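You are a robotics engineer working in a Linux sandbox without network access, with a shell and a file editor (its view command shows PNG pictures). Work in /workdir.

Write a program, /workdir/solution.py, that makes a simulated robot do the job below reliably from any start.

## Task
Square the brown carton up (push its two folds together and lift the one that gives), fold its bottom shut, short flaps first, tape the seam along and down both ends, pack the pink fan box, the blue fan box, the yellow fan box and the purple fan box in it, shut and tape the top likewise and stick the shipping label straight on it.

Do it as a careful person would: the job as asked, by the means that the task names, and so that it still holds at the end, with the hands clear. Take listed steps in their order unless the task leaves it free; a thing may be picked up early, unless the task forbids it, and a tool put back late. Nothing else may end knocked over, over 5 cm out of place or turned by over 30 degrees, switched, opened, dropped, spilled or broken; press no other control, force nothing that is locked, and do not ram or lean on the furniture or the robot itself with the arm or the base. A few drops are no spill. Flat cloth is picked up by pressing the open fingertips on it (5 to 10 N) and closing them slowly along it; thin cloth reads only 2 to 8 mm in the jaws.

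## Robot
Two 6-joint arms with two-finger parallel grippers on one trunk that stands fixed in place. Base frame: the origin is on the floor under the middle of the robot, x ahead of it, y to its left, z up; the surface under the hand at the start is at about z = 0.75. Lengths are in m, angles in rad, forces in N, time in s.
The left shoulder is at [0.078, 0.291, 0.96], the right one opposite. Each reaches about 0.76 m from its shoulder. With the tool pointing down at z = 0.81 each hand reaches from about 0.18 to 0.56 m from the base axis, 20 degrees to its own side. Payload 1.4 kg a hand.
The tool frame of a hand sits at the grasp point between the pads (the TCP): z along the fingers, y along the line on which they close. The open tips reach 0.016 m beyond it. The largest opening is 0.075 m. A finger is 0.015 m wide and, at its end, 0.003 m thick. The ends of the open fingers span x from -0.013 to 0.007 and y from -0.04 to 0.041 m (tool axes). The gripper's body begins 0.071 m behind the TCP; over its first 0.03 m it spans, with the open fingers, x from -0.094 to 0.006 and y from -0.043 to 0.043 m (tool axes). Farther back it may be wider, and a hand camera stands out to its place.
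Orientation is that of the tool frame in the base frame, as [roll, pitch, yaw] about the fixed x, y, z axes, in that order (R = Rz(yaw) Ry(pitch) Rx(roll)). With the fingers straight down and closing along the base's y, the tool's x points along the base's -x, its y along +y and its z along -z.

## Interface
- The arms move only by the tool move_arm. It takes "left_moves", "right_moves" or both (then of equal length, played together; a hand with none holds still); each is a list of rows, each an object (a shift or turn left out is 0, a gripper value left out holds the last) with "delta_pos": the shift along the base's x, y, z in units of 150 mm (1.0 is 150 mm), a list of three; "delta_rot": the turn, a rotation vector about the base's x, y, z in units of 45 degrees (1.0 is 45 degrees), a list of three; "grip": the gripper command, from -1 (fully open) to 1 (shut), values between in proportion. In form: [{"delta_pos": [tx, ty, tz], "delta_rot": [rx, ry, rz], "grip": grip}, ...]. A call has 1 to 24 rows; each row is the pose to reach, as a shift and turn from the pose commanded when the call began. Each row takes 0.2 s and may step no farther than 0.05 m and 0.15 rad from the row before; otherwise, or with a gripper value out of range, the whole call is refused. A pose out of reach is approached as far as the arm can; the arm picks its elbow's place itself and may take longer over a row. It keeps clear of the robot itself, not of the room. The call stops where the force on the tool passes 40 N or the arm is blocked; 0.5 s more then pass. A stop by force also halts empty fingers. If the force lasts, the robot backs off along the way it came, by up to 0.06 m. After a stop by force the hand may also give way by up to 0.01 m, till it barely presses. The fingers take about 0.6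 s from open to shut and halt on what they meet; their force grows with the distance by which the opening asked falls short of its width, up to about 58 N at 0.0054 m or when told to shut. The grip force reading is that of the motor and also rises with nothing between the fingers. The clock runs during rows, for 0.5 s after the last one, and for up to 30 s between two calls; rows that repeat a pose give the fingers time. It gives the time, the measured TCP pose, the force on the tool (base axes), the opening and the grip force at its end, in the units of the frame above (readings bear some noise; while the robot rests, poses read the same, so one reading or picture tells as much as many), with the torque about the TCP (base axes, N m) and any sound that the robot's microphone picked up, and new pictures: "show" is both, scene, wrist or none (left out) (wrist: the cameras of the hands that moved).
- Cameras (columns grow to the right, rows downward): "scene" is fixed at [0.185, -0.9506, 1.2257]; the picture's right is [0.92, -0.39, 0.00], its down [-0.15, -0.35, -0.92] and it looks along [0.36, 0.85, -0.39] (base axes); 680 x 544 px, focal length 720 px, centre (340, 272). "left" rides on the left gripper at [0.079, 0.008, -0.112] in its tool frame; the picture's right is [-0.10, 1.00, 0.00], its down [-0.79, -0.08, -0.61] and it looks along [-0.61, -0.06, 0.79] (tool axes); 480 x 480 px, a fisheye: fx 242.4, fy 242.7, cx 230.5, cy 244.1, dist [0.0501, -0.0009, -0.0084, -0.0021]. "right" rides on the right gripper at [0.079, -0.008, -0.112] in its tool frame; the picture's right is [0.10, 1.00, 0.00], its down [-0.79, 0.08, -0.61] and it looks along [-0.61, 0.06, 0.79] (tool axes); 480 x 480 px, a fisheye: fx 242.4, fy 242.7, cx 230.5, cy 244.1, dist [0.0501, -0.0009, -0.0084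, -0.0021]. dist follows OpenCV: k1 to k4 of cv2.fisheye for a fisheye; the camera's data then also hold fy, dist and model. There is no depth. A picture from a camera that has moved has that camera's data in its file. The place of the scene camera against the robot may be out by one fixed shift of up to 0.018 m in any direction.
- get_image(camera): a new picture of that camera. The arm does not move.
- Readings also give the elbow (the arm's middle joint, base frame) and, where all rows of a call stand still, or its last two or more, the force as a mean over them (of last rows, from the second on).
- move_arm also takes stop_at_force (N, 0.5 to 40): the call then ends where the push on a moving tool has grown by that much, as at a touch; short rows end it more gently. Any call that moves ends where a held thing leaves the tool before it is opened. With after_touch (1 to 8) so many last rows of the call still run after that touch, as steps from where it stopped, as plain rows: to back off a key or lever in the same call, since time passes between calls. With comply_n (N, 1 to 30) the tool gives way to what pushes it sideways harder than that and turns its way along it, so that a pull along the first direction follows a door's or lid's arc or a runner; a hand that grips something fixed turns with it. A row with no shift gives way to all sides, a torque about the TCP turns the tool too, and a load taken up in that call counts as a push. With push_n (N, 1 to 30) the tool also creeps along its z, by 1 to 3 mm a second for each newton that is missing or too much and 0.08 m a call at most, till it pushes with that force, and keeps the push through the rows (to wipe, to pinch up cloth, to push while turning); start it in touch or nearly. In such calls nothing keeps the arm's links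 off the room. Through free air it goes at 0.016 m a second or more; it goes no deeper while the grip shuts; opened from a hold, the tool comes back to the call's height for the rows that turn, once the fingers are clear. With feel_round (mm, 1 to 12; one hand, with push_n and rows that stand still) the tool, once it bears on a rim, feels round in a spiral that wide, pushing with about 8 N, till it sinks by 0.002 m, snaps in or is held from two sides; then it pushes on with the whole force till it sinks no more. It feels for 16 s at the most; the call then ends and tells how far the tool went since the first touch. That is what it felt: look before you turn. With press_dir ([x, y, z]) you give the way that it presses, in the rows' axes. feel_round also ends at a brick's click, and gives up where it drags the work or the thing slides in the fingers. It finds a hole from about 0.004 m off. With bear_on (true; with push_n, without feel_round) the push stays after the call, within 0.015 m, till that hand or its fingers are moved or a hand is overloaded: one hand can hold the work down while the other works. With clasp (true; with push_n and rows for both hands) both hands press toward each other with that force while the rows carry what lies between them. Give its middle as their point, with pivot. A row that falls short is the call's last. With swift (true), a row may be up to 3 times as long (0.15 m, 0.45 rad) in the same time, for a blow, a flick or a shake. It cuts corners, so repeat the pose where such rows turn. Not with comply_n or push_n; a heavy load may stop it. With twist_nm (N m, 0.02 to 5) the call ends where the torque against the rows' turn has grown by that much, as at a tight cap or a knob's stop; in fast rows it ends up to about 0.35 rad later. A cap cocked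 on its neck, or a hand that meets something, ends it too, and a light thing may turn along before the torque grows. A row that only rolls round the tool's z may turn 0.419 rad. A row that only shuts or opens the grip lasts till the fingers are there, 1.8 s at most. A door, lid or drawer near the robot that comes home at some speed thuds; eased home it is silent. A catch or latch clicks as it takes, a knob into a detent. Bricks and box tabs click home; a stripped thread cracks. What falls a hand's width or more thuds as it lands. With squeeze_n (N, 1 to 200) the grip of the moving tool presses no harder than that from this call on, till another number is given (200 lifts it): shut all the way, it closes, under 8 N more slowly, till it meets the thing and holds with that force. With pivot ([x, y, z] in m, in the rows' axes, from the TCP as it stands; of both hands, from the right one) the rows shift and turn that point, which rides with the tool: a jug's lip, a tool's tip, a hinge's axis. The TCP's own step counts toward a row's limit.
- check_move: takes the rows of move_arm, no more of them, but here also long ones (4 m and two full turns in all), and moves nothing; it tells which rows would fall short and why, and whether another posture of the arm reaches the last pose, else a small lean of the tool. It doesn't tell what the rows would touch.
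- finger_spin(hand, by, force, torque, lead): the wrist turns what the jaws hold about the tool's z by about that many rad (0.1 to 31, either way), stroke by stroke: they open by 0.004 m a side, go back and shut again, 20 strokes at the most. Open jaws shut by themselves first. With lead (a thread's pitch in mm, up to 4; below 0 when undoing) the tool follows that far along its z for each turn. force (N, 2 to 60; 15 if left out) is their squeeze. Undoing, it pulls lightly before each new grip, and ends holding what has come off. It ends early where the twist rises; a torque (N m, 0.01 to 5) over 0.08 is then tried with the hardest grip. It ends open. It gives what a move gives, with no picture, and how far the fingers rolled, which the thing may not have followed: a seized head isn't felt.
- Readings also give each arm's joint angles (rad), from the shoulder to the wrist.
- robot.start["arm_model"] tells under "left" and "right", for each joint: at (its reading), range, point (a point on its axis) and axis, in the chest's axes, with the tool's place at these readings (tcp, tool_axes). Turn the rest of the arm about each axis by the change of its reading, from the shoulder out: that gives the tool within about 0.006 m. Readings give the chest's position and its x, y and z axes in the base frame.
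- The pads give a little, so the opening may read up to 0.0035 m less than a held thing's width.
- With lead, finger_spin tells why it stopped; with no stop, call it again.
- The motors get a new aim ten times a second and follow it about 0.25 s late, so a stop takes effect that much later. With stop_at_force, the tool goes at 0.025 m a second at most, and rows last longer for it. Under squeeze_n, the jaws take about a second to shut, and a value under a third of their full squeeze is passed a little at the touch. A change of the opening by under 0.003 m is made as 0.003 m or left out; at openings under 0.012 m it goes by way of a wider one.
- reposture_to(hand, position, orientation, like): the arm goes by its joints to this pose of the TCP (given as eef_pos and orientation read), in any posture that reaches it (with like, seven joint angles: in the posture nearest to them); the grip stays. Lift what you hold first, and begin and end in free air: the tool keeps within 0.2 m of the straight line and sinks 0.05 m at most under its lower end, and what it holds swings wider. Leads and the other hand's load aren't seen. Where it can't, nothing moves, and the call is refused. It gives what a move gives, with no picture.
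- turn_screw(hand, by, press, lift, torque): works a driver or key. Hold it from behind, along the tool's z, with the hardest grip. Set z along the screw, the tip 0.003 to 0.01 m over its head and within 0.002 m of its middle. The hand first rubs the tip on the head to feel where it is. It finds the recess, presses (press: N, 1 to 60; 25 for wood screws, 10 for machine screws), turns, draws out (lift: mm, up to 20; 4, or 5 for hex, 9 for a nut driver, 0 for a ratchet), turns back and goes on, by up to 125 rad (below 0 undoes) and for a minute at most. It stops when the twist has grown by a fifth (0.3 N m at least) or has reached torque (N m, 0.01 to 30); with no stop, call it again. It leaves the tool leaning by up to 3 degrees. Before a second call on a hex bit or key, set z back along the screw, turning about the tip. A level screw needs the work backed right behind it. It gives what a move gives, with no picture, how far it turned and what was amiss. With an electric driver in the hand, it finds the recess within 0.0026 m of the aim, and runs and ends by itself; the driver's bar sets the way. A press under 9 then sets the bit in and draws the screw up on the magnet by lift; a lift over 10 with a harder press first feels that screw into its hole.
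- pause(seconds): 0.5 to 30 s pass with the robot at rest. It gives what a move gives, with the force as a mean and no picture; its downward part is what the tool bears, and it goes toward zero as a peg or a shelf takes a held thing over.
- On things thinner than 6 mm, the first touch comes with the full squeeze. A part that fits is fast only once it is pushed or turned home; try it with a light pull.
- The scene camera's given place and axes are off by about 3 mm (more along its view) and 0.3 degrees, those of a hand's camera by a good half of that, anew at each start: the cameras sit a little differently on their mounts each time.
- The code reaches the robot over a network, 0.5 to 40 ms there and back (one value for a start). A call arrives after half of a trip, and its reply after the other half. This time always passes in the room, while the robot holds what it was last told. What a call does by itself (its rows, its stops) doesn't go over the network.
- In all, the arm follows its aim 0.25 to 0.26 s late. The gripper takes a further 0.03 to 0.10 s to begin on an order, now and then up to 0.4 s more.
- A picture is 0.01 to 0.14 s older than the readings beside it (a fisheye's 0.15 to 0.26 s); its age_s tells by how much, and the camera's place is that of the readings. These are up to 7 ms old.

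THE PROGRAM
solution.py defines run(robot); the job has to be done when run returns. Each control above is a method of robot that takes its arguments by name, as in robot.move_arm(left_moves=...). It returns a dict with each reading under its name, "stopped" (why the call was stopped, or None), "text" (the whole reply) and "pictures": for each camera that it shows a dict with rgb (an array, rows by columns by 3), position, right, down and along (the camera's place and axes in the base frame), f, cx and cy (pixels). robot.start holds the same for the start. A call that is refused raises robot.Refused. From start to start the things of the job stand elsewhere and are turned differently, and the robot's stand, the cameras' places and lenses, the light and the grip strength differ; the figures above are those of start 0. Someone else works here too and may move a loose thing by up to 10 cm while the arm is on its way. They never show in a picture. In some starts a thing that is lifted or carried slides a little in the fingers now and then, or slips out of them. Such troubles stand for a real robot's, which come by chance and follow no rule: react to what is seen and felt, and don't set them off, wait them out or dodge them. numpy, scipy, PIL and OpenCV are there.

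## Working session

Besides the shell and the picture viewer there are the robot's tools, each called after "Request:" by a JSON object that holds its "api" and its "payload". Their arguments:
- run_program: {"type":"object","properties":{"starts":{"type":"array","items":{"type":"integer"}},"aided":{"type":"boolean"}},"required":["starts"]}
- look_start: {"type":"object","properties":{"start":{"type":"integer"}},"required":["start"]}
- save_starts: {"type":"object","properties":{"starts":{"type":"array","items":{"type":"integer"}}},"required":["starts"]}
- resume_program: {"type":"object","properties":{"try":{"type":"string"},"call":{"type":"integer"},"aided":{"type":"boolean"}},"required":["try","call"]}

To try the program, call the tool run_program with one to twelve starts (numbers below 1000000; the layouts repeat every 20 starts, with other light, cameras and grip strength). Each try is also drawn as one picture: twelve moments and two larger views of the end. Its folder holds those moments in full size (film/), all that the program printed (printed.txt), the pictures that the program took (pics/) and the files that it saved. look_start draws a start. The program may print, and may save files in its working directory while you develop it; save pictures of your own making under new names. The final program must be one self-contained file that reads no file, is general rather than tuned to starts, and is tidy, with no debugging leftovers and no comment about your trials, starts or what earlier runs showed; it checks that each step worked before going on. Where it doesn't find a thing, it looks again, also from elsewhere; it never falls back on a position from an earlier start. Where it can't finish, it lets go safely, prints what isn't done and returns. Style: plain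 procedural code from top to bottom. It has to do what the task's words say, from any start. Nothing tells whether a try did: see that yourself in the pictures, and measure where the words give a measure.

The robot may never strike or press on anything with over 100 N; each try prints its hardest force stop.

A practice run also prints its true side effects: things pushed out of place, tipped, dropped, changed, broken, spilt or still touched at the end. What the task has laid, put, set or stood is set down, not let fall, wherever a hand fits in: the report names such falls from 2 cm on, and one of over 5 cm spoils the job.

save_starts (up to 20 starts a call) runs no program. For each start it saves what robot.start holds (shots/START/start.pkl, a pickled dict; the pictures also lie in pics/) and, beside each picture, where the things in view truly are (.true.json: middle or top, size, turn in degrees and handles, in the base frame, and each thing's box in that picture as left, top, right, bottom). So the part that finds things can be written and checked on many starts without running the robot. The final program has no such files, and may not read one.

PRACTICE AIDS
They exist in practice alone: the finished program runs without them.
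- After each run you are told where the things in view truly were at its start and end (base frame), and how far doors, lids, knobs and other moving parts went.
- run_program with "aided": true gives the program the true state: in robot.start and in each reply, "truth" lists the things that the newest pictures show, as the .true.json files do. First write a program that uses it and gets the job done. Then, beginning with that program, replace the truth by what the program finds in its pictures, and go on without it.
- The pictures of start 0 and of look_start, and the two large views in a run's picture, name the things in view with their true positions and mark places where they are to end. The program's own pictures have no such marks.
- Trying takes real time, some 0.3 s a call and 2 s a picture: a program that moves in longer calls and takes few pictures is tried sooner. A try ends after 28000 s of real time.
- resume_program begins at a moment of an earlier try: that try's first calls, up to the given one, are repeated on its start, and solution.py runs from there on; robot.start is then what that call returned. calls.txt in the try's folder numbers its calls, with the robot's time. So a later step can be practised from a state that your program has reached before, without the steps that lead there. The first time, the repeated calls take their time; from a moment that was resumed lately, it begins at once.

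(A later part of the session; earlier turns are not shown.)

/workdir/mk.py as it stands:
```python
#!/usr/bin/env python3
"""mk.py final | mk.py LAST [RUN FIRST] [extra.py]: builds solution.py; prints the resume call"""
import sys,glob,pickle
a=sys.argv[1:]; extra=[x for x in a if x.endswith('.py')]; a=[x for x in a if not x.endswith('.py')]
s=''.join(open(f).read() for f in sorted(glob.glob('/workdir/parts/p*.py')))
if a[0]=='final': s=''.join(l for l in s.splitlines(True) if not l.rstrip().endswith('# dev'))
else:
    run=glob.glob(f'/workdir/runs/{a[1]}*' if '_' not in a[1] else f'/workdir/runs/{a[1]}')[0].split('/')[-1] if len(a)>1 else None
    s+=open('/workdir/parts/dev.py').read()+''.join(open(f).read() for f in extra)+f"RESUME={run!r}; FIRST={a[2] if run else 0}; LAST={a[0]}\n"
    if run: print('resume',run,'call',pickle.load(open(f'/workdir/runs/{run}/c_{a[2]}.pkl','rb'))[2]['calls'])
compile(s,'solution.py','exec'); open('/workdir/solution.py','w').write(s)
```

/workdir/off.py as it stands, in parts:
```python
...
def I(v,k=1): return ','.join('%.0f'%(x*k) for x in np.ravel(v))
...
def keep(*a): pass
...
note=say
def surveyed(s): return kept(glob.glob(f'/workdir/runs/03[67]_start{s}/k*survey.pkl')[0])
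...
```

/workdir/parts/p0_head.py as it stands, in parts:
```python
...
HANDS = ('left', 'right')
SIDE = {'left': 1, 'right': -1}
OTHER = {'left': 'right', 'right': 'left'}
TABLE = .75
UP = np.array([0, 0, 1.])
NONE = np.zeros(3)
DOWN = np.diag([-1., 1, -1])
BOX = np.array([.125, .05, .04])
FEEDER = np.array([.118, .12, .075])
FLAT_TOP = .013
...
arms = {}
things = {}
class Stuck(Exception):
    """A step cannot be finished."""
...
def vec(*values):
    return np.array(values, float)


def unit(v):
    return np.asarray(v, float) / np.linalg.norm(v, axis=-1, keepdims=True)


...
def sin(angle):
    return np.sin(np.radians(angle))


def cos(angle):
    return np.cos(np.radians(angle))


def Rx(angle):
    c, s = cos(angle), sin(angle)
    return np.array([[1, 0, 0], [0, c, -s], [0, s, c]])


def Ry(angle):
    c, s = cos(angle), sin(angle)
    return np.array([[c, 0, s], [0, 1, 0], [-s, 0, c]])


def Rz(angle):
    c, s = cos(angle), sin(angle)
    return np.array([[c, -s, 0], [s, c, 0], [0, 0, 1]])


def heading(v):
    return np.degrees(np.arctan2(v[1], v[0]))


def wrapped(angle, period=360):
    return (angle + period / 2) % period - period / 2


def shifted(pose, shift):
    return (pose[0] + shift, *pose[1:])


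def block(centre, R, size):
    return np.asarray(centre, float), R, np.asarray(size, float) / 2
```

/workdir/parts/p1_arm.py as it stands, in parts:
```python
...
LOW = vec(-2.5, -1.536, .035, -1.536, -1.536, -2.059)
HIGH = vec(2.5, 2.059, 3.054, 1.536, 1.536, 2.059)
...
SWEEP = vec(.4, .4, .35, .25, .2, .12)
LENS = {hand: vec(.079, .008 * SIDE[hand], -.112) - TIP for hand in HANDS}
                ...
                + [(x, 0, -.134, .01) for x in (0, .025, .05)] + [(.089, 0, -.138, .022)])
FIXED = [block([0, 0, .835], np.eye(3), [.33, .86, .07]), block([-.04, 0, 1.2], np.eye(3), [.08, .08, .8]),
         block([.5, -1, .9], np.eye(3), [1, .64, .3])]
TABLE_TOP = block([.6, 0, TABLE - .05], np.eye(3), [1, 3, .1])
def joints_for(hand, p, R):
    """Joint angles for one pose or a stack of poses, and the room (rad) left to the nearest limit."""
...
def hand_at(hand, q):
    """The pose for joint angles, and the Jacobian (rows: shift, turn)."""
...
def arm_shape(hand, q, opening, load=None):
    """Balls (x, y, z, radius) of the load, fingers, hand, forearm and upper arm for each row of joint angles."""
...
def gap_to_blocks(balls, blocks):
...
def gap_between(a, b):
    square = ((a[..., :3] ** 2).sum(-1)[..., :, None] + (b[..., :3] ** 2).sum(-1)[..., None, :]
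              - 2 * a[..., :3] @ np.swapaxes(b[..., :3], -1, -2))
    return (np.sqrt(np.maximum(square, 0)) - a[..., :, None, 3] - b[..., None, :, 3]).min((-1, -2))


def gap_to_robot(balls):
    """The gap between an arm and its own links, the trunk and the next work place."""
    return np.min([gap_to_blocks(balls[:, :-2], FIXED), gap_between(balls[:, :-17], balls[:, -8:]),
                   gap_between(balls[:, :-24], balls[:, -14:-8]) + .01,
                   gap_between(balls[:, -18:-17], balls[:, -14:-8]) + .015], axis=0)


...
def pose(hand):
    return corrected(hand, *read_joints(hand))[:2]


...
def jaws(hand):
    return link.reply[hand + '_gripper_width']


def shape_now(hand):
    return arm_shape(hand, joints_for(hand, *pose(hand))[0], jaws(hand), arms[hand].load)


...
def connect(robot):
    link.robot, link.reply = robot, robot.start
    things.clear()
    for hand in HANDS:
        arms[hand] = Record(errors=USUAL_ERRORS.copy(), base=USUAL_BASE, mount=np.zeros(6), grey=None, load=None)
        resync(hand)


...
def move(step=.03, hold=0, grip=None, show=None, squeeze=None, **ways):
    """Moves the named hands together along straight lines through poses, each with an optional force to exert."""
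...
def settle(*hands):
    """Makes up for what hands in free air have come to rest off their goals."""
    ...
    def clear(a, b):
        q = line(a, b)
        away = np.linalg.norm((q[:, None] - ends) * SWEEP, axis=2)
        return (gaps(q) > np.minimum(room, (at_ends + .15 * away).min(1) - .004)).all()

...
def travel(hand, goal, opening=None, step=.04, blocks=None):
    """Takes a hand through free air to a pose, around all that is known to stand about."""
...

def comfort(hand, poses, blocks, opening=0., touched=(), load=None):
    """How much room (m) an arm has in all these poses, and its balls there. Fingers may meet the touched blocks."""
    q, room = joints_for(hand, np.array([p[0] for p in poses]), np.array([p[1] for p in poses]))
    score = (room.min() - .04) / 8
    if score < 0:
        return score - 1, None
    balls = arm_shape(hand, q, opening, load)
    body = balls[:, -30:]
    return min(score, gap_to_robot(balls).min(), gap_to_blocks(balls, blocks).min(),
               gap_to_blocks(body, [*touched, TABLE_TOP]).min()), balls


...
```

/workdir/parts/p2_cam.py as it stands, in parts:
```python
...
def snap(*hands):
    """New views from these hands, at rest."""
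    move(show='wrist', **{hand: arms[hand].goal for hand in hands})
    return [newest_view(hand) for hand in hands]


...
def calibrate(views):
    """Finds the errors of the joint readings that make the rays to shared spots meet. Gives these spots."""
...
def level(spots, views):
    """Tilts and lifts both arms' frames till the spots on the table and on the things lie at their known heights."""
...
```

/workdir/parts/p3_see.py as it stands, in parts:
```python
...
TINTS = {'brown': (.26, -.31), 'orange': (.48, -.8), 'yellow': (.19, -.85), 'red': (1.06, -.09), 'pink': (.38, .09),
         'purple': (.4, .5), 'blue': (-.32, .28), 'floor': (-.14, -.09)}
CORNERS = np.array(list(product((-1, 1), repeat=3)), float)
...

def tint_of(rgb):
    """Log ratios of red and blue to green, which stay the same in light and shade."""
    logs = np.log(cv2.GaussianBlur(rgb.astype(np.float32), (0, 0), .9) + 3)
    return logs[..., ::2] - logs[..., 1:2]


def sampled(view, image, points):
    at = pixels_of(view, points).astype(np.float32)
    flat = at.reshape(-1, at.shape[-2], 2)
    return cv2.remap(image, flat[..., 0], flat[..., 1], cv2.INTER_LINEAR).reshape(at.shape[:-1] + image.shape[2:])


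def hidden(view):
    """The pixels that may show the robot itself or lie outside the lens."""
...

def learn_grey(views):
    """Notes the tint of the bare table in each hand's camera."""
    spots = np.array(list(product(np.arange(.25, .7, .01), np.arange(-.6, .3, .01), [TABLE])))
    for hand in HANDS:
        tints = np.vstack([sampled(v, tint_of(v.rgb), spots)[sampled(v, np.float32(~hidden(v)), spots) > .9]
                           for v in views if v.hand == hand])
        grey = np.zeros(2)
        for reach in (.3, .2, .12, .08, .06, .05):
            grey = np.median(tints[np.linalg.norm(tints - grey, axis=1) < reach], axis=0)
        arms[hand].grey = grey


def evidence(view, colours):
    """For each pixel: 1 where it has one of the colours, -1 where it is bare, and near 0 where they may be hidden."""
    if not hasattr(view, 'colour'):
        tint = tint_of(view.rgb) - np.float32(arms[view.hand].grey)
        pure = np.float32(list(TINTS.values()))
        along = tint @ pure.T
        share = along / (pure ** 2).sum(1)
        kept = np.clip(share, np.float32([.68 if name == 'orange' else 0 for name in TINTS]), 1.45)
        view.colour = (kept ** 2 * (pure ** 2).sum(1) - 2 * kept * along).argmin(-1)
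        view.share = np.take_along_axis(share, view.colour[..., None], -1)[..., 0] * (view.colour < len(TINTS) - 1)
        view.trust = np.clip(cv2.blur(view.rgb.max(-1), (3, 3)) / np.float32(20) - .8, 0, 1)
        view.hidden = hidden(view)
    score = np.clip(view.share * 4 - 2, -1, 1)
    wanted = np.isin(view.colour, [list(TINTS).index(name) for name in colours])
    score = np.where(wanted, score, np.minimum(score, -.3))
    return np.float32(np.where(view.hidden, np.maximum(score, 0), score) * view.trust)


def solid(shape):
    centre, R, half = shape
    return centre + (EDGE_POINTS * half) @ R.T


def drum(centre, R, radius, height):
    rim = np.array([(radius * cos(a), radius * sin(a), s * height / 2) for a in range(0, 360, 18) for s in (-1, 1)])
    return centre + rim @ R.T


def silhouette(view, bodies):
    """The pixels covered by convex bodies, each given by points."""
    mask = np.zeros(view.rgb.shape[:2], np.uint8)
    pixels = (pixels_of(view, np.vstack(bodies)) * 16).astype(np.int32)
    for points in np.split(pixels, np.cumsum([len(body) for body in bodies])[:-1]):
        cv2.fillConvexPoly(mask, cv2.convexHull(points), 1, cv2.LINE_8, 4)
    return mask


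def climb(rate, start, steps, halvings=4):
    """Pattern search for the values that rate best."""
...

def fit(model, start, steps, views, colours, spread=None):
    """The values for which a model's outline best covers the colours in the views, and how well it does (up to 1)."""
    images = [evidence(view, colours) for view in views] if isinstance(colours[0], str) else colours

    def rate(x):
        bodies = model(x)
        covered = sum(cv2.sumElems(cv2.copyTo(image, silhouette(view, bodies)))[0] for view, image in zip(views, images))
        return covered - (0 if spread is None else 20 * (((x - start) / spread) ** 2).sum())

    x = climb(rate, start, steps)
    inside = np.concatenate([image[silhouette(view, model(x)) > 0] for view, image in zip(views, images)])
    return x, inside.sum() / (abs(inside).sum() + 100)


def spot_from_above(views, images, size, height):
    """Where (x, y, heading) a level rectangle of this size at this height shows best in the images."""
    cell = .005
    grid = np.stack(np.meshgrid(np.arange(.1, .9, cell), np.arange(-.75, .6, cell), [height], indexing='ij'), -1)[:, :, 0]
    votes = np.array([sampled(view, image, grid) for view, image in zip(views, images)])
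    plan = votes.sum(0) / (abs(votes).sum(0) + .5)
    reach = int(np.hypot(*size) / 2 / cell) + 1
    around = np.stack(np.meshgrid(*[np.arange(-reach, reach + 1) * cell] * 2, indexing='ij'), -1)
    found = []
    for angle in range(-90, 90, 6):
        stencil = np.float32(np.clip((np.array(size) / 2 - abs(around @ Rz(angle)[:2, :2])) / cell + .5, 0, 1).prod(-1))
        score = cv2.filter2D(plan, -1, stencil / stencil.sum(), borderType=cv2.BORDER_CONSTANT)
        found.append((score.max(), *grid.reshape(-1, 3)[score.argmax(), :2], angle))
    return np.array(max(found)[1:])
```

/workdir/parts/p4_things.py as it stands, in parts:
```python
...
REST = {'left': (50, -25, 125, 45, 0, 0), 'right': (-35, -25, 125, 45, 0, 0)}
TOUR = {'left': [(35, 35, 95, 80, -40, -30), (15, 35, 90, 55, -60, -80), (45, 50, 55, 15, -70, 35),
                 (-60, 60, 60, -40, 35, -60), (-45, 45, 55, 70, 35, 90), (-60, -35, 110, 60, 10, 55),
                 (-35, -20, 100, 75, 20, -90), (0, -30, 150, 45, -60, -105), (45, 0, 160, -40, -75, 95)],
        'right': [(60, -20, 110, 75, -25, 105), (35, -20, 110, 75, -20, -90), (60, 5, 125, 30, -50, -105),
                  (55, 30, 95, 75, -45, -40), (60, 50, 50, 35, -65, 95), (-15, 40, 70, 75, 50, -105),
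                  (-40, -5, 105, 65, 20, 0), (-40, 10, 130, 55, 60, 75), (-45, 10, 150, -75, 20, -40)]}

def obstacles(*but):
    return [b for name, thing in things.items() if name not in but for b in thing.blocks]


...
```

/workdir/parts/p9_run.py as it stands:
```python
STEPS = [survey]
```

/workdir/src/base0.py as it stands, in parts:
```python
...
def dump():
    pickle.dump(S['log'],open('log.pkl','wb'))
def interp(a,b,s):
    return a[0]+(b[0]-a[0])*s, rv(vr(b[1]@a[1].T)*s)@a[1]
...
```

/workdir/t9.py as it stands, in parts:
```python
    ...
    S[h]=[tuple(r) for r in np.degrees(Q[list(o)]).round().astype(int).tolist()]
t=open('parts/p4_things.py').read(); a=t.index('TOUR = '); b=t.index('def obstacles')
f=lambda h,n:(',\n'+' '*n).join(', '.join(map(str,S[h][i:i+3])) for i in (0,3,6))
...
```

View /workdir/pics/a.png

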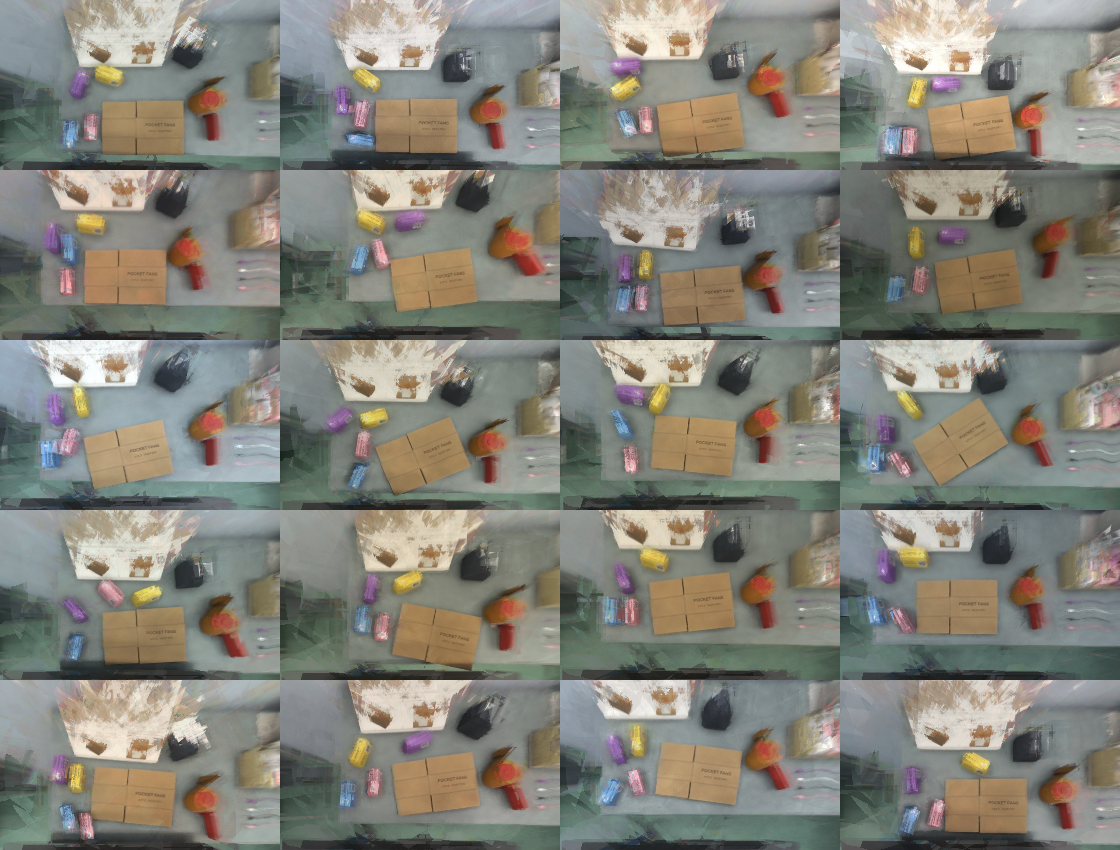

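```bash
cd /workdir; python3 - <<'EOF'
s=open('parts/p4_things.py').read()
a=s.index("def obstacles")
s=s[:a]+'''BOXES = ('pink', 'blue', 'yellow', 'purple')
FLAT = vec(.272, .416, .011)
LABEL = vec(.114, .076, 0)
ROLL_AT, HANDLE_AT, HANDLE = vec(-.105, .059, 0), vec(-.235, .034, 0), vec(.13, .022, .034)
GUN_HEIGHT = TABLE + .029
GUN_COLOURS = ('red', 'orange')


def obstacles(*but):
    return [b for name, thing in things.items() if name not in but for b in thing.blocks]


def rest(*hands):
    for hand in hands:
        travel(hand, hand_at(hand, np.radians(REST[hand]))[:2])


def box_at(x, y, angle, z=TABLE + BOX[2] / 2):
    return Record(at=vec(x, y, z), angle=angle, R=Rz(angle), blocks=[block([x, y, z], Rz(angle), BOX)])


def gun_at(at, R):
    """The gun's origin is the middle of its roller; its x runs from the handle to there, its y toward the roll."""
    parts = ((ROLL_AT, [.1, .1, .058]), ([-.03, .01, 0], [.085, .05, .058]), (HANDLE_AT, HANDLE))
    return Record(at=at, R=R, angle=heading(R[:, 0]), handle=at + R @ HANDLE_AT,
                  blocks=[block(at + R @ centre, R, size) for centre, size in parts])


def gun_lying(x, y, angle):
    """The gun on its side, with the middle of its handle at x, y."""
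    return gun_at(vec(x, y, GUN_HEIGHT) - Rz(angle) @ HANDLE_AT, Rz(angle))


def gun_bodies(gun):
    return [solid(gun.blocks[2]), drum(gun.at + gun.R @ ROLL_AT, gun.R, .053, .05)]


def label_at(x, y, angle):
    """The label on its feeder; its x points away from the end that hangs over."""
    at, R = vec(x, y, TABLE + FEEDER[2]), Rz(angle)
    return Record(at=at, R=R, angle=angle, blocks=[block(at + R @ [.027, 0, -FEEDER[2] / 2], R, FEEDER), block(at, R, LABEL)])


def flat_at(x, y, angle):
    return Record(at=vec(x, y, TABLE), angle=angle, R=Rz(angle), blocks=[block([x, y, TABLE + .0065], Rz(angle), FLAT)])


def leaflet_block(foot, middle, angle=0, width=.44):
    R = Rz(angle) @ Ry(30)
    return block(vec(foot, middle, TABLE) + R @ [.1, 0, .153], R, [.2, width, .306])


def find_box(colour, views):
    images = [cv2.morphologyEx(evidence(view, [colour]), cv2.MORPH_CLOSE, np.ones((5, 5))) for view in views]
    start = spot_from_above(views, images, BOX[:2], TABLE + .03)
    x, match = fit(lambda x: [solid(box_at(*x).blocks[0])], start, [.006, .006, 6], views, images)
    return box_at(*x), match


def find_flat(views):
    images = [evidence(view, ['brown']) for view in views]
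    start = spot_from_above(views, images, FLAT[:2], TABLE + FLAT_TOP)
    x, match = fit(lambda x: [solid(block(flat_at(*x).at + Rz(x[2]) @ (FLAT * [u, v, 0] + .0065 * UP), Rz(x[2]), FLAT / [2, 3, 1]))
                              for u, v in product((-.25, .25), (-1 / 3, 0, 1 / 3))], start, [.004, .004, 2], views, images)
    return flat_at(*x), match


def find_gun(views):
    images = [evidence(view, GUN_COLOURS) for view in views]
    roll = np.r_[spot_from_above(views, images, (.08, .08), GUN_HEIGHT + .02)[:2], 0]

    def lying(x):
        return gun_lying(*(vec(x[0], x[1], 0) + Rz(x[2]) @ (HANDLE_AT - ROLL_AT))[:2], x[2])

    start = max(([*roll[:2], angle] for angle in range(-180, 180, 8)),
                key=lambda x: covered(views, images, gun_bodies(lying(x))[:1]))
    x, match = fit(lambda x: gun_bodies(lying(x)), start, [.004, .004, 3], views, images)
    return lying(x), match


def whiteness(view):
    """1 where a pixel is much lighter than the table, -1 where it is not."""
    light = np.log(cv2.GaussianBlur(view.rgb.min(-1).astype(np.float32), (0, 0), .7) + 3)
    light = cv2.morphologyEx(light, cv2.MORPH_CLOSE, np.ones((5, 5))) - arms[view.hand].light
    score = np.clip((light - .25) * 5, -1, 1)
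    return np.float32(np.where(hidden(view), np.maximum(score, 0), score))


def find_label(views):
    images = [whiteness(view) * (1 - silhouette(view, [solid(things['leaflet'].blocks[0])])) for view in views]
    x, y, angle = spot_from_above(views, images, LABEL[:2], TABLE + FEEDER[2])
    x, match = fit(lambda x: [solid(label_at(*x).blocks[1])], (x, y, angle), [.004, .004, 4], views, images)
    return label_at(*x), match


def find_leaflet(spots):
    """The leaning board with the instructions, from the many spots on its print."""
    spots = spots[(abs(spots - [.8, .05, .92]) < [.3, .4, .08]).all(1)]
    foot = spots[:, 0] - (spots[:, 2] - TABLE) * np.tan(np.radians(30))
    on = abs(foot - np.median(foot)) < .025
    slope, base = np.polyfit(spots[on, 1], foot[on], 1)
    middle = np.percentile(spots[on, 1], [2, 98]).mean() - .02
    return Record(blocks=[leaflet_block(base + slope * middle - .003, middle, -np.degrees(slope))])


def find_table(views):
    """The table's near and left edges: beyond them lies the green floor. The next work place is at its right end."""
    xs, ys = np.arange(.16, .56, .005), np.arange(-.5, .5, .005)
    grid = np.stack(np.meshgrid(xs, ys, [TABLE], indexing='ij'), -1)[:, :, 0]
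    votes, floor = [], np.float32(TINTS['floor'])
    for view in views:
        tint = cv2.blur(tint_of(view.rgb) - arms[view.hand].grey, (3, 3))
        share = tint @ floor / (floor @ floor)
        lit = np.log(view.rgb.min(-1) + 3.) > arms[view.hand].light - .6
        score = np.where(lit | (np.linalg.norm(tint, axis=-1) > .3), 1, 0) - 2. * (abs(share - 1.1) < .6) * (abs(tint @ [.54, -.84]) < .12)
        votes.append(sampled(view, np.float32(score * ~hidden(view)), grid))
    plan = np.sum(votes, 0) / (np.abs(votes).sum(0) + .5) - .2
    total = plan[::-1].cumsum(0)[::-1].cumsum(1)
    near, left = np.unravel_index(total.argmax(), total.shape)
    return Record(near=xs[near], left=ys[left], blocks=[block([.6, ys[left] - 1.18, TABLE], np.eye(3), [1, .4, .3])])


def survey():
    """Looks all over the table with both hands, calibrates the arms and finds the things."""
    things['unknown'] = Record(blocks=[block([.6, 0, .79], np.eye(3), [.9, 1.3, .1]), leaflet_block(.54, 0, width=1.2),
                                       block([.6, -.9, TABLE], np.eye(3), [1, .6, .3])])
    rest(*HANDS)
    views = []
    for hand in HANDS:
        for angles in TOUR[hand]:
            travel(hand, hand_at(hand, np.radians(angles))[:2])
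            views += snap(hand)
        rest(hand)
    spots = calibrate(views)
    level(spots, views)
    keep('survey', views, spots)  # dev
    take_stock(views, spots)


def take_stock(views, spots):
    learn_grey(views)
    things.clear()
    things.update(leaflet=find_leaflet(spots), table=find_table(views))
    found = {colour: find_box(colour, views) for colour in BOXES}
    found.update(carton=find_flat(views), gun=find_gun(views), label=find_label(views))
    for name, (thing, match) in found.items():
        things[name] = thing
        thing.match = match  # dev


'''
open('parts/p4_things.py','w').write(s.replace("]}\n\n\nBOXES","]}\nBOXES"))
s=open('parts/p3_see.py').read()
a=s.index("def learn_grey"); b=s.index("def evidence")
s=s[:a]+'''def learn_grey(views):
    """Notes the tint and the lightness of the bare table in each hand's camera."""
    spots = np.array(list(product(np.arange(.25, .7, .01), np.arange(-.6, .3, .01), [TABLE])))
    for hand in HANDS:
        seen = np.vstack([sampled(v, np.dstack([tint_of(v.rgb), np.log(np.float32(v.rgb.min(-1)) + 3)]), spots)
                          [sampled(v, np.float32(~hidden(v)), spots) > .9] for v in views if v.hand == hand])
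        middle = np.zeros(3)
        for reach in (.3, .2, .12, .08, .06, .05):
            middle = np.median(seen[np.linalg.norm((seen - middle)[:, :2], axis=1) < reach], axis=0)
        arms[hand].grey, arms[hand].light = middle[:2], middle[2]


'''+s[b:]
a=s.index("def fit("); b=s.index("def spot_from_above")
s=s[:a]+'''def covered(views, images, bodies):
    return sum(cv2.sumElems(cv2.copyTo(image, silhouette(view, bodies)))[0] for view, image in zip(views, images))


def fit(model, start, steps, views, images, spread=np.inf):
    """The values for which a model's outline best covers the evidence, and how well it does (up to 1)."""
    x = climb(lambda x: covered(views, images, model(x)) - 20 * (((x - start) / spread) ** 2).sum(), start, steps)
    inside = np.concatenate([image[silhouette(view, model(x)) > 0] for view, image in zip(views, images)])
    return x, inside.sum() / (abs(inside).sum() + 100)


'''+s[b:]
open('parts/p3_see.py','w').write(s)
s=open('parts/p1_arm.py').read()
s=s.replace("""[.08, .08, .8]),
         block([.5, -1, .9], np.eye(3), [1, .64, .3])]""","[.08, .08, .8])]").replace("its own links, the trunk and the next work place","its own links or the trunk").replace("grey=None, ","")
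open('parts/p1_arm.py','w').write(s)
EOF
cat > t8.py <<'EOF'
from off import *
import os
def job(s):
    K=surveyed(s); T=K.T; t=time.time(); take_stock(K.views,K.extra); t=time.time()-t
    e={n:(things[n].at[:2]-T[n+' fan box']['centre'][:2],wrapped(things[n].angle-T[n+' fan box']['yaw'],180)) for n in BOXES}; g=np.mean([x[0] for x in e.values()],0)
    c=T['brown carton']; e['carton']=(things['carton'].at[:2]-(c['centre']+Rz(c['yaw']+90)@[0,-.085,0])[:2],things['carton'].angle-c['yaw']-90)
    e['gun']=(things['gun'].handle[:2]-T['red tape gun']['handles'][0][:2],things['gun'].angle-T['red tape gun']['yaw']); e['label']=(things['label'].at[:2]-T['shipping label']['centre'][:2],things['label'].angle-90-T['shipping label']['yaw'])
    f=T['white test fan']['centre']; d=glob.glob(f'runs/03[67]_start{s}')[0]; a,_,D,x=pickle.load(open(d+'/c_1.pkl','rb')); D['gauge']=np.r_[g,0]; os.remove(d+'/c_1.pkl'); pickle.dump((arms,things,D,x),open(d+'/c_1.pkl','wb'))
    return ' '.join(map(str,(s,'g',I(g,1000),'box',I([max(np.linalg.norm(e[n][0]-g) for n in BOXES)*1000,max(abs(e[n][1]) for n in BOXES),100*min(things[n].match for n in BOXES)]),*[n[0]+' '+I([*(e[n][0]-g)*1000,e[n][1],things[n].match*100]) for n in ('carton','gun','label')],'tab',I([things['table'].near-f[0],things['table'].left-f[1]],1000),'leaf',I(things['leaflet'].blocks[0][0][:2]-T['carton leaflet']['centre'][:2],1000) if 'carton leaflet' in T else '','%.0fs'%t)))
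import multiprocessing as mp; cv2.setNumThreads(1)
for l in mp.Pool(2).map(job,range(20)): print(l)
EOF
OMP_NUM_THREADS=1 python3 t8.py
```

```text
0 g -4,-8 box 2,1,52 c -5,1,-1,93 g -3,-1,1,76 l -8,-2,-0,86 tab -373,1015 leaf 57,-18 5s
1 g -1,-2 box 1,1,63 c -3,3,0,94 g 1,-1,1,78 l -3,-1,0,82 tab -338,1015 leaf 59,-12 5s
2 g 1,5 box 2,2,42 c 2,0,0,93 g 7,2,0,75 l 2,-0,2,86 tab -358,1025 leaf 66,-9 5s
3 g -6,1 box 1,1,35 c -0,1,0,94 g 4,-1,1,80 l 2,-0,0,84 tab -338,1020 leaf 60,-19 6s
4 g -7,-2 box 1,1,61 c -0,2,0,93 g 4,-0,-1,85 l 3,-3,0,92 tab -373,1015 leaf 55,-22 6s
5 g 13,4 box 2,3,61 c 0,-6,0,93 g 10,-3,3,84 l 3,-0,-0,87 tab -358,1020 leaf  5s
6 g -22,2 box 1,1,49 c -1,-2,0,93 g 6,-1,1,72 l -1,-1,1,89 tab -383,1020 leaf 37,-44 5s
7 g 5,0 box 1,0,61 c -2,2,0,94 g 4,-0,-1,77 l -2,-1,0,91 tab -358,1025 leaf 68,-10 6s
8 g 13,5 box 1,1,39 c -1,3,0,93 g 1,0,-1,72 l -1,-2,0,86 tab -348,1025 leaf 72,-6 6s
9 g -4,1 box 2,2,62 c 0,1,0,94 g 7,-1,0,74 l -0,2,1,90 tab -363,1020 leaf 57,-9 6s
10 g 16,1 box 2,1,64 c 0,-0,0,92 g 4,-1,0,75 l 4,-3,1,93 tab -343,1020 leaf 76,-17 5s
11 g -9,1 box 2,2,57 c -2,-2,-0,91 g 0,-0,-0,81 l -4,-2,0,84 tab -373,1035 leaf 54,-26 6s
12 g -1,-2 box 1,1,64 c -2,-1,-0,95 g 3,0,2,79 l -1,-1,2,92 tab -338,1020 leaf 61,-9 6s
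13 g -4,-0 box 1,1,56 c -1,-2,1,93 g 2,1,0,77 l -1,-1,0,95 tab -363,1020 leaf 56,0 6s
14 g 7,-5 box 2,1,60 c -5,2,-0,93 g -5,1,-0,82 l -5,-4,-1,93 tab -358,1015 leaf 64,-26 6s
15 g -3,-3 box 1,2,54 c -2,4,0,92 g -2,2,-1,86 l -5,-1,0,92 tab -368,1025 leaf 54,-25 5s
16 g -14,1 box 1,2,53 c 2,2,1,93 g 10,-2,1,75 l 4,1,1,92 tab -338,1020 leaf 49,-14 5s
17 g 1,-2 box 2,1,53 c -2,-4,0,95 g -1,0,1,81 l -3,-2,0,91 tab -363,1020 leaf 62,9 6s
18 g -3,1 box 1,1,49 c 1,-3,0,94 g 3,1,-0,80 l -0,-1,-1,91 tab -363,1020 leaf 58,-14 5s
19 g 0,-0 box 2,0,54 c -3,0,-0,95 g -1,-2,1,77 l -4,-2,0,93 tab -338,1020 leaf 62,-11 6s
```

```bash
cd /workdir; sed -i 's/\[2, 98\]).mean() - .02/[2, 98]).mean() - .005/' parts/p4_things.py; cat exp/e3.py exp/e4.py; cut -c1-170 runs/008_start7/printed.txt | head -40; echo; cut -c1-150 runs/014_start7/printed.txt | head -20
```

```text
def run(robot):
    resume(robot,'008_start7')
    W,C=cframe([.361,-.046],-80)
    RL=C@Rx(-30)@Ry(-15)@DOWN
    def arc(a,r=.170): A=np.radians(a); return tip(W(0,-.12-r*np.cos(A),.003+r*np.sin(A)),C@Rx(30+a*.3)@Ry(-15)@DOWN)
    go(left=tip(W(0,.13,0.01),RL))
    go(left=tip(W(0,.25,0.15),RL)); tt()
    p,R=arc(90,.146)
    for d in (.03,.06,.09,.12):
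        go(right=(p+C@[0,-d,-d*.3],R),step=.01,hold=3); print(d,ang('left wall'))
    for k in range(3): note(robot.pause(seconds=5)); print(ang('left wall'))
    tr(); dump()
def run(robot):
    resume(robot,'012_start7')
    W,C=cframe([.376,-.057],-81)
    Rg=Ry(-30)@DOWN; pg=np.array([-.19,.034,-.008])
    def hand(o,G): return (o+G@pg,G@Rg)
    def carry(o,G,f=0): return pressing('right',pressing('right',hand(o,G),[0,0,4.3],o+G@[-.12,.05,0]),[0,0,-f],o)
    go(right=carry(np.array([.40,.0,.84]),Gf(55,25))); gin()
    go(left=([.42,.07,.83],Rz(-80)@Ry(-35)@DOWN),grip={'left':-1}); pic('left')
    go(left=([.44,.05,.87],Rz(-70)@Ry(-50)@DOWN),grip={'left':-1}); pic('left')
    go(right=carry(W(.04,-.12,.06),Gf(70,9)))
    go(left=tip(W(0,.06,.03),C@Rz(-50)@Ry(-25)@DOWN),grip={'left':.95})
    go(left=tip(W(0,.06,-.015),C@Rz(-50)@Ry(-25)@DOWN),grip={'left':.95})
    for f in (0,6,12,18):
        go(right=carry(W(.04,-.12,.026),Gf(70,9),f),step=.01,hold=3); gin(f)
    for x in (.02,-.01,-.05):
        go(right=carry(W(x,-.12,.026),Gf(70,9),12),step=.01); gin(x)
    go(right=carry(W(-.05,-.12,.06),Gf(70,9)),step=.01); gin(x)
    pic('left'); tr(); print(others())
    dump()
10 t=50.0 r p [ 0.4069 -0.3357  0.7923] err [ 29.3 -53.2 -20.3] [-13.2  -8.6   0.7] F [0.7, -10.4, -0.2] w 0.0016 0.1
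 C [0.357, -0.045, 0.752] -80.0 0 batofl=0.2 bawa=171.9 frbofl=0.1 lebofl=0.0 letofl=0.0 lewa=8.1 ribofl=-0.0 ritofl=-0.0 riwa=8.1
20 t=51.5 r p [ 0.4085 -0.3353  0.8137] err [ 12.8 -28.7 -12.4] [-7.6 -3.5  0.1] F [3.7, -7.1, -0.5] w 0.0021 0.1
 C [0.358, -0.045, 0.757] -80.0 3 batofl=0.2 bawa=171.2 frbofl=0.1 lebofl=0.0 letofl=0.0 lewa=8.8 ribofl=-0.0 ritofl=-0.0 riwa=8.8
35 t=52.8 r p [ 0.4137 -0.3284  0.8463] err [ 15.  -31.7  -9.1] [-7.2 -4.6 -0.3] F [1.3, -6.6, 0.4] w 0.002 0.1
 C [0.359, -0.044, 0.767] -79.0 7 bawa=171.2 frbofl=0.1 frtofl=0.0 lebofl=0.0 letofl=0.0 lewa=8.8 ribofl=-0.0 ritofl=-0.0 riwa=8.8
60 t=54.5 r p [ 0.4133 -0.273   0.8966] err [ 21.9 -24.9   7. ] [-3.8 -6.  -2.2] F [2.0, -9.1, 7.5] w 0.0024 0.1
 C [0.363, -0.043, 0.752] -78.0 0 bawa=127.8 frbofl=0.5 frtofl=0.0 lebofl=0.0 letofl=0.0 lewa=52.3 ribofl=-0.0 ritofl=-0.1 riwa=52.2
75 t=55.9 r p [ 0.401 -0.216  0.925] err [15.5 -1.9 21.7] [ 3.3 -4.  -1.2] F [1.9, -4.2, 7.7] w 0.0029 2.0
 C [0.363, -0.045, 0.753] -78.0 1 bawa=103.4 frbofl=0.5 frtofl=0.0 lebofl=0.0 letofl=0.0 lewa=76.6 ribofl=-0.0 ritofl=-0.1 riwa=76.6
90 t=57.7 r p [ 0.3819 -0.1795  0.9122] err [ 2.9 -1.9  4.9] [ 1.  -0.9 -0.3] F [-1.9, -1.4, 0.8] w 0.002 0.0
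 C [0.361, -0.046, 0.754] -79.0 1 bawa=88.0 frbofl=0.5 frtofl=0.0 lebofl=0.0 letofl=0.0 lewa=92.0 ribofl=-0.0 ritofl=-0.1 riwa=92.0
85 88.0 [-0.8, -1.1, 0.1]
80 82.8 [-0.8, -0.3, -0.1]
70 73.2 [-0.9, -0.4, 0.4]
60 63.0 [-1.4, 0.2, 0.1]
90 85.2 [-0.3, -1.7, -0.6]
100 94.4 [0.7, -5.1, -0.3]
90 87.5 [0.0, -0.5, 0.1]
80 75.3 [0.3, -1.1, 0.6]
70 65.1 [-0.3, -0.8, -0.6]
 C [0.358, -0.046, 0.762] -80.0 4 babofl=0.1 batofl=0.2 bawa=114.9 lebofl=0.0 letofl=0.4 lewa=65.1 ribofl=-0.0 ritofl=-0.1 riwa=65.1

 t=60 [ 0.363 -0.053  0.839] [ 0.  1. 11.] bw=95 lw=85 rw=85 [-0.6, 2.3, 5.1] [2.5, -2.5, 0.2] 
 t=61 [ 0.366 -0.079  0.832] [-0.  1. 11.] bw=113 lw=67 rw=67 [-0.6, 1.3, 5.6] [-1.0, -0.7, -0.7] 
 t=63 [ 0.364 -0.07   0.826] [ 0.  0. 11.] bw=121 lw=59 rw=59 [-0.2, 1.1, 0.6] [-1.2, -0.8, 1.0] 
 t=64 [ 0.364 -0.05   0.835] [-0.  0. 11.] bw=106 lw=74 rw=74 [-2.2, 5.6, 4.1] [0.4, -4.8, 1.6] 
 t=66 [ 0.362 -0.042  0.839] [0. 0. 9.] bw=90 lw=90 rw=90 [-2.1, 9.2, 2.5] [0.8, -8.2, 1.6] 
 t=67 [ 0.353 -0.041  0.889] [ 2. -2.  9.] bw=94 lw=86 rw=86 [-1.8, 7.1, -3.4] [0.7, -7.2, -0.1] 
45 t=69 [ 0.362 -0.064  0.923] [13. -4.  1.] bw=96 lw=84 rw=84 [-2.8, 7.8, -2.5] [-2.8, -6.9, 0.5] 
65 t=70 [ 0.362 -0.066  0.926] [33. -4.  2.] bw=98 lw=82 rw=82 [-1.7, 8.4, -2.8] [-1.5, -7.3, 0.7] 
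85 t=72 [ 0.362 -0.066  0.928] [53. -5.  4.] bw=98 lw=82 rw=82 [-2.2, 7.8, -2.6] [-0.1, -7.5, 0.9] 
105 t=73 [ 0.362 -0.068  0.929] [73. -4.  5.] bw=98 lw=82 rw=82 [-5.6, 10.2, -1.6] [-1.3, -7.2, -0.6] 
125 t=75 [ 0.364 -0.068  0.929] [93. -3.  6.] bw=98 lw=82 rw=82 [-1.6, 7.4, -1.4] [-1.2, -7.4, -0.3] 
 t=77 [ 0.364 -0.069  0.889] [90. -1.  7.] lw=82 rw=82 [-0.1, 8.4, 3.3] [1.2, -7.6, 0.8] 
 t=78 [ 0.366 -0.073  0.886] [90.  0.  9.] lw=73 rw=73 [-1.7, 1.7, -0.9] [0.8, -2.5, 0.7] 
 t=79 [ 0.368 -0.076  0.886] [90.  0. 13.] lw=60 rw=60 [0.7, 0.6, -0.7] [-1.6, -0.1, 0.4] 
```

```bash
cd /workdir; cat >> parts/p3_see.py <<'EOF'
def look(hand, points, earlier=(), steepness=45):
    """Takes a free hand to where its camera sees the points well, from another side than the earlier views."""
    q = np.random.default_rng(len(earlier)).uniform(LOW + [1.2, .6, .7, .15, .2, .15], HIGH - [1.2, .7, .15, .15, .2, .15],
                                                    (30000, 6))
    q[0] = here = joints_for(hand, *arms[hand].goal[:2])[0]
    q[1::2] = here + (q[1::2] - here) * .4
    marks = arm_shape(hand, q, 0, Record(balls=np.c_[LENS[hand] + np.eye(4, 3), np.zeros(4)]))[:, :4, :3]
    lens, axes = marks[:, 3], marks[:, :3] - marks[:, 3:]
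    sight = points - lens[:, None]
    local = unit(sight @ axes.transpose(0, 2, 1))
    down, across = np.degrees(np.arctan2(-local[..., 0], local[..., 2])), np.degrees(np.arcsin(local[..., 1]))
    shown = (np.hypot(down - 37, across) < 53) & ((down < 29) | (abs(across) > down / 2 + 12))
    toward = points.mean(0) - lens
    score = (3 * shown.mean(1) - 3 * abs(np.linalg.norm(toward, axis=1) - .3) - np.linalg.norm((q - here) * SWEEP, axis=1)
             - abs(np.degrees(np.arcsin(-unit(toward)[:, 2])) - steepness) / 40)
    for view in earlier:
        score += np.minimum(np.linalg.norm(unit(toward) - unit(points.mean(0) - view.at), axis=1), 1)
    order = np.argsort(-score)[:500]
    balls, neighbour = arm_shape(hand, q[order], jaws(hand), arms[hand].load), shape_now(OTHER[hand])
    room = np.min([gap_to_blocks(balls, obstacles() + [TABLE_TOP]), gap_between(balls, neighbour) - .025,
                   gap_to_robot(balls)], axis=0)
    order = order[room > .02][:60]
    for n in order:
        way = lens[n] + np.linspace(.2, .9, 8)[:, None] * sight[n, :, None]
        score[n] -= 2 * (gap_between(np.pad(way, [(0, 0), (0, 0), (0, 1)]), neighbour) < .005).mean()
    for n in order[np.argsort(-score[order])]:
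        goal = hand_at(hand, q[n])[:2]
        if np.allclose(joints_for(hand, *goal)[0], q[n]) and joints_for(hand, *goal)[1] > .05:
            travel(hand, goal)
            return snap(hand)
    return []


def look_around(points, hands=HANDS, steepness=45, earlier=()):
    views = list(earlier)
    for hand in hands:
        views += look(hand, points, views, steepness)
    return views


def corners_of(shape):
    centre, R, half = shape
    return centre + (CORNERS * half) @ R.T


EOF
python3 - <<'EOF'
s=open('/workdir/parts/p3_see.py').read()
s=s.replace('''def drum(''','''def plate(shape):
    """The rim of a block that is thin along its x."""
    centre, R, half = shape
    return centre + (RIM_POINTS * half) @ R.T


def drum(''').replace('''"""The pixels covered by convex bodies, each given by points."""''','''"""The pixels covered by plates and convex bodies."""''')
s=s.replace("cv2.fillConvexPoly(mask, cv2.convexHull(points), 1, cv2.LINE_8, 4)","cv2.fillPoly(mask, [points if len(points) == len(RIM_POINTS) else cv2.convexHull(points)], 1, cv2.LINE_8, 4)")
s=s.replace("\n\n\ndef tint_of","\nRIM_POINTS = np.array([Rx(angle) @ [0, 1, s] for angle in range(0, 360, 90) for s in np.arange(-1, 1, .4)])\n\n\ndef tint_of",1)
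open('/workdir/parts/p3_see.py','w').write(s)
s=open('/workdir/parts/p1_arm.py').read()
a=s.index("def comfort")
s=s[:a]+'''def option(hand, poses, blocks, opening=0., load=None, **details):
    """One way of using a hand: its poses, its balls in them, and the room (m) that they leave it."""
    q, room = joints_for(hand, np.array([p[0] for p in poses]), np.array([p[1] for p in poses]))
    choice = Record(hand=hand, poses=poses, opening=opening, room=(room.min() - .04) / 8, balls=None, bonus=0)
    vars(choice).update(details)
    if choice.room > 0:
        choice.balls = balls = arm_shape(hand, q, opening, load)
        choice.room = min(choice.room, gap_to_blocks(balls, blocks).min(), gap_to_blocks(balls[:, -30:], [TABLE_TOP]).min())
    if choice.room > 0:
        choice.room = min(choice.room, gap_to_robot(balls).min())
    return choice


def merit(choice):
    return min(choice.room, .03) + choice.bonus


def ranked(choices):
    return sorted((choice for choice in choices if choice.room > 0), key=merit, reverse=True)


def pairings(lefts, rights):
    """Ways of using both hands at once that keep the arms apart."""
    pairs = []
    for left, right in product(ranked(lefts)[:12], ranked(rights)[:12]):
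        apart = gap_between(left.balls[:, -30:], right.balls[:, -30:]).min() - .025
        pairs.append(Record(left=left, right=right, room=min(left.room, right.room, apart),
                            bonus=left.bonus + right.bonus + (min(left.room, .03) + min(right.room, .03)) / 10))
    return pairs


def best_of(choices, what):
    for choice in ranked(choices):
        return choice
    raise Stuck('there is no room to ' + what)


'''
open('/workdir/parts/p1_arm.py','w').write(s)
EOF
cat > parts/p5_carton.py <<'EOF'
# ---------------------------------------------------------------- the carton: its shape, and finding it

HALF = vec(.087, .122, .05)
FLAP = .086
HINGE = (.051, .047, .051, .047)
FAR, LEFT, NEAR, RIGHT = range(4)
OUTWARD = [Rz(90 * side)[:, 0].round() for side in range(4)]


def carton_at(at, R, shear=90, upper=(0, 0, 0, 0), lower=(0, 0, 0, 0)):
    """The opened carton: y runs along its length, z through it. Flap angles count inward from straight."""
    shape = np.array([[sin(shear), -cos(shear), 0], [0, 1, 0]]) * HALF[:2, None]
    posts = np.array([(1, -1), (1, 1), (-1, 1), (-1, -1), (1, -1)]) @ shape
    walls, flaps = [], []
    for side, (a, b) in enumerate(zip(posts, posts[1:])):
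        middle, width, facing = at + R @ (a + b) / 2, np.linalg.norm(b - a), R @ Rz(heading(b - a) - 90)
        walls.append(block(middle, facing, [.004, width, 2 * HINGE[side]]))
        for end, angle in ((facing, upper[side]), (facing @ Rx(180), lower[side])):
            flaps.append(block(middle + end @ (HINGE[side] * UP + Ry(-angle)[:, 2] * FLAP / 2), end @ Ry(-angle),
                               [.004, width - .004, FLAP]))
    return Record(at=at, R=R, angle=heading(R[:, 1]) - 90, shear=shear, upper=list(upper), lower=list(lower),
                  plates=walls + flaps, blocks=walls + flaps)


def update_carton(**changes):
    known = {name: getattr(things['carton'], name) for name in ('at', 'R', 'shear', 'upper', 'lower')}
    things['carton'] = carton_at(**{**known, **changes})
    return things['carton']


def on_table(carton, x, y, R, **changes):
    """The carton with these axes, resting on the table at x, y."""
    state = {'shear': carton.shear, 'upper': carton.upper, 'lower': carton.lower, **changes}
    lowest = min(centre[2] - abs(axes[2]) @ half for centre, axes, half in carton_at(NONE, R, **state).plates)
    return carton_at(vec(x, y, TABLE - lowest), R, **state)


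def find_carton(views, flaps=(), shears=False):
    """Fits the carton's place on the table, and if asked its shear and the angles of some upper flaps."""
    known, flaps = things['carton'], list(flaps)
    leaflet = [solid(things['leaflet'].blocks[0])]
    images = [evidence(view, ['brown']) for view in views]
    images = [np.where(silhouette(view, leaflet) & (image < 0), 2 * image, image) for view, image in zip(views, images)]

    def model(x):
        upper = np.array(known.upper, float)
        upper[flaps] = x[4:]
        return on_table(known, x[0], x[1], Rz(x[2]) @ known.R, shear=x[3], upper=upper)

    start = [*known.at[:2], 0, known.shear] + [known.upper[side] for side in flaps]
    x, match = fit(lambda x: [plate(p) for p in model(x).plates], start, [.012, .012, 6, 10 * shears] + [12] * len(flaps),
                   views, images, vec(.05, .05, 20, 20, *[20] * len(flaps)))
    return model(x), match


def see_carton(hands=HANDS, flaps=(), shears=False, steepness=40):
    """Looks at the carton and notes how it stands."""
    carton = things['carton']
    points = corners_of(block(carton.at, carton.R, [.18, .25, .2]))
    views = look_around(points, hands, steepness)
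    keep('carton', views, (flaps, shears))  # dev
    things['carton'], match = find_carton(views, flaps, shears)
    c = things['carton']; note('seen', I(c.at, 1000), 'y%.0f s%.0f' % (c.angle, c.shear), I(c.upper), '%.2f' % match)  # dev
    return things['carton']


# ---------------------------------------------------------------- squaring up

def squaring_options(flat, hand, blocks):
    """Shut fingertips, leaning outward, at one of the two folds."""
    s = SIDE[hand]
    for x, lean, pitch in product((0, -.015, .015, -.03, .03), (30, 26), (15, 5, 25, 35)):
        R = flat.R @ Rx(-s * lean) @ Ry(-pitch) @ DOWN
        poses = [(flat.at + flat.R @ [x, s * (FLAT[1] / 2 + out), z], R) for out, z in ((.008, .05), (.008, 0), (-.01, 0))]
        if hand == 'right':
            poses += [raising_pose(poses[1][0] + flat.R @ [0, .18, 0], flat.R, R, angle) for angle in (45, 90, 135)]
        yield option(hand, poses, blocks, x=x, bonus=(lean - 30) / 1000 - abs(x) / 8 - abs(pitch - 15) / 3000)


def raising_pose(hinge, C, R, angle):
    """The right fingertips while the wall that they lift stands at this angle; they slip under its edge on the way."""
    under = np.interp(angle, [25, 55], [0, .02])
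    slope = max(angle, 60)
    return hinge + C @ [0, -.172 * cos(angle) + under * cos(slope), .172 * sin(angle) - under * sin(slope)], R


def square_up():
    """Pushes the two folds together, lifts the one that gives and bends the walls on till they stay square."""
    flat = things['carton']
    C = flat.R
    pairs = pairings(*[squaring_options(flat, hand, obstacles('carton')) for hand in HANDS])
    plan = best_of([pair for pair in pairs if abs(pair.left.x - pair.right.x) < .02], 'push the folds')
    for choice in (plan.left, plan.right):
        travel(choice.hand, choice.poses[0], opening=.002)
    settle(*HANDS)
    left, right = plan.left.poses[1], plan.right.poses[1]
    move(.01, left=shifted(left, -.006 * UP), right=shifted(right, -.006 * UP))
    level_z = {hand: pose(hand)[0][2] - TABLE for hand in HANDS}
    note('touch', I(list(level_z.values()), 1000), plan.left.x, plan.right.x, plan.room)  # dev
    left = shifted(left, C @ [0, -.01, level_z['left']])
    hinge = right[0] + C @ [0, .182, level_z['right']]
    move(.01, right=shifted(right, (level_z['right'] + .006) * UP))
    settle('right')
    note('raised', I(pose('right')[0] - right[0], 1000))  # dev
    for angle, force in ((2, 0), (2, 6), (5, 12), (8, 18), (15, 16), (25, 11), (40, 5), (55, 2), (75, 1), (92, 0)):
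        push = force * C @ unit([0, .244 + .172 * cos(angle), -.172 * sin(angle)])
        move(.015, left=(*left, -push - 2 * UP - 1.3 * abs(push[2]) * UP), right=(*raising_pose(hinge, C, right[1], angle), push))
        note(angle, I(C.T @ (pose('left')[0] - left[0]), 1000), I(C.T @ (pose('right')[0] - arms['right'].goal[0]), 1000))  # dev
    move(left=shifted(left, C @ [0, .02, 0] - .07 * left[1][:, 2]))
    move(left=shifted(arms['left'].goal, C @ [0, .1, .03]))
    move(.015, right=[raising_pose(hinge, C, right[1], angle) for angle in (105, 120, OVERBEND)], hold=3)
    note('over')  # dev
    move(.015, right=[raising_pose(hinge, C, right[1], angle) for angle in (120, 105, 90, 75)])
    note('back')  # dev
    move(right=shifted(arms['right'].goal, C @ [0, -.05, .03]))
    things['carton'] = carton_at(hinge + C @ [-plan.right.x, .122, .089], C @ Ry(-90))
    see_carton(shears=True)


OVERBEND = 133
EOF
echo "STEPS = [survey, square_up]" > parts/p9_run.py
cat > t9.py <<'EOF'
from off import *
def load(s):
    a,t,D,x=pickle.load(open(glob.glob(f'runs/03[67]_start{s}')[0]+'/c_1.pkl','rb')); arms.update(a); things.clear(); things.update(t)
for s in range(20):
    load(s); print(s,[I(max(c.room for c in squaring_options(things['carton'],h,obstacles('carton'))),1000) for h in HANDS],end='; ')
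EOF
python3 t9.py; ./mk.py 1 036_start7 1;  python3 dry.py "see_carton=lambda **k:0" | tail -3
```

```text
0 ['-6', '17']; 1 ['4', '11']; 2 ['-0', '50']; 3 ['8', '-8']; 4 ['3', '41']; 5 ['53', '57']; 6 ['19', '5']; 7 ['16', '40']; 8 ['25', '45']; 9 ['13', '7']; 10 ['31', '41']; 11 ['20', '9']; 12 ['30', '14']; 13 ['4', '22']; 14 ['18', '4']; 15 ['25', '34']; 16 ['17', '5']; 17 ['33', '-2']; 18 ['31', '34']; 19 ['-2', '11']; resume 036_start7 call 47
#47 == 1 square_up t=117
#47 FAIL ValueError operands could not be broadcast together with shapes (3,30,1) (6,1,30)  square_up:1030 pairings:443 gap_between:200
```

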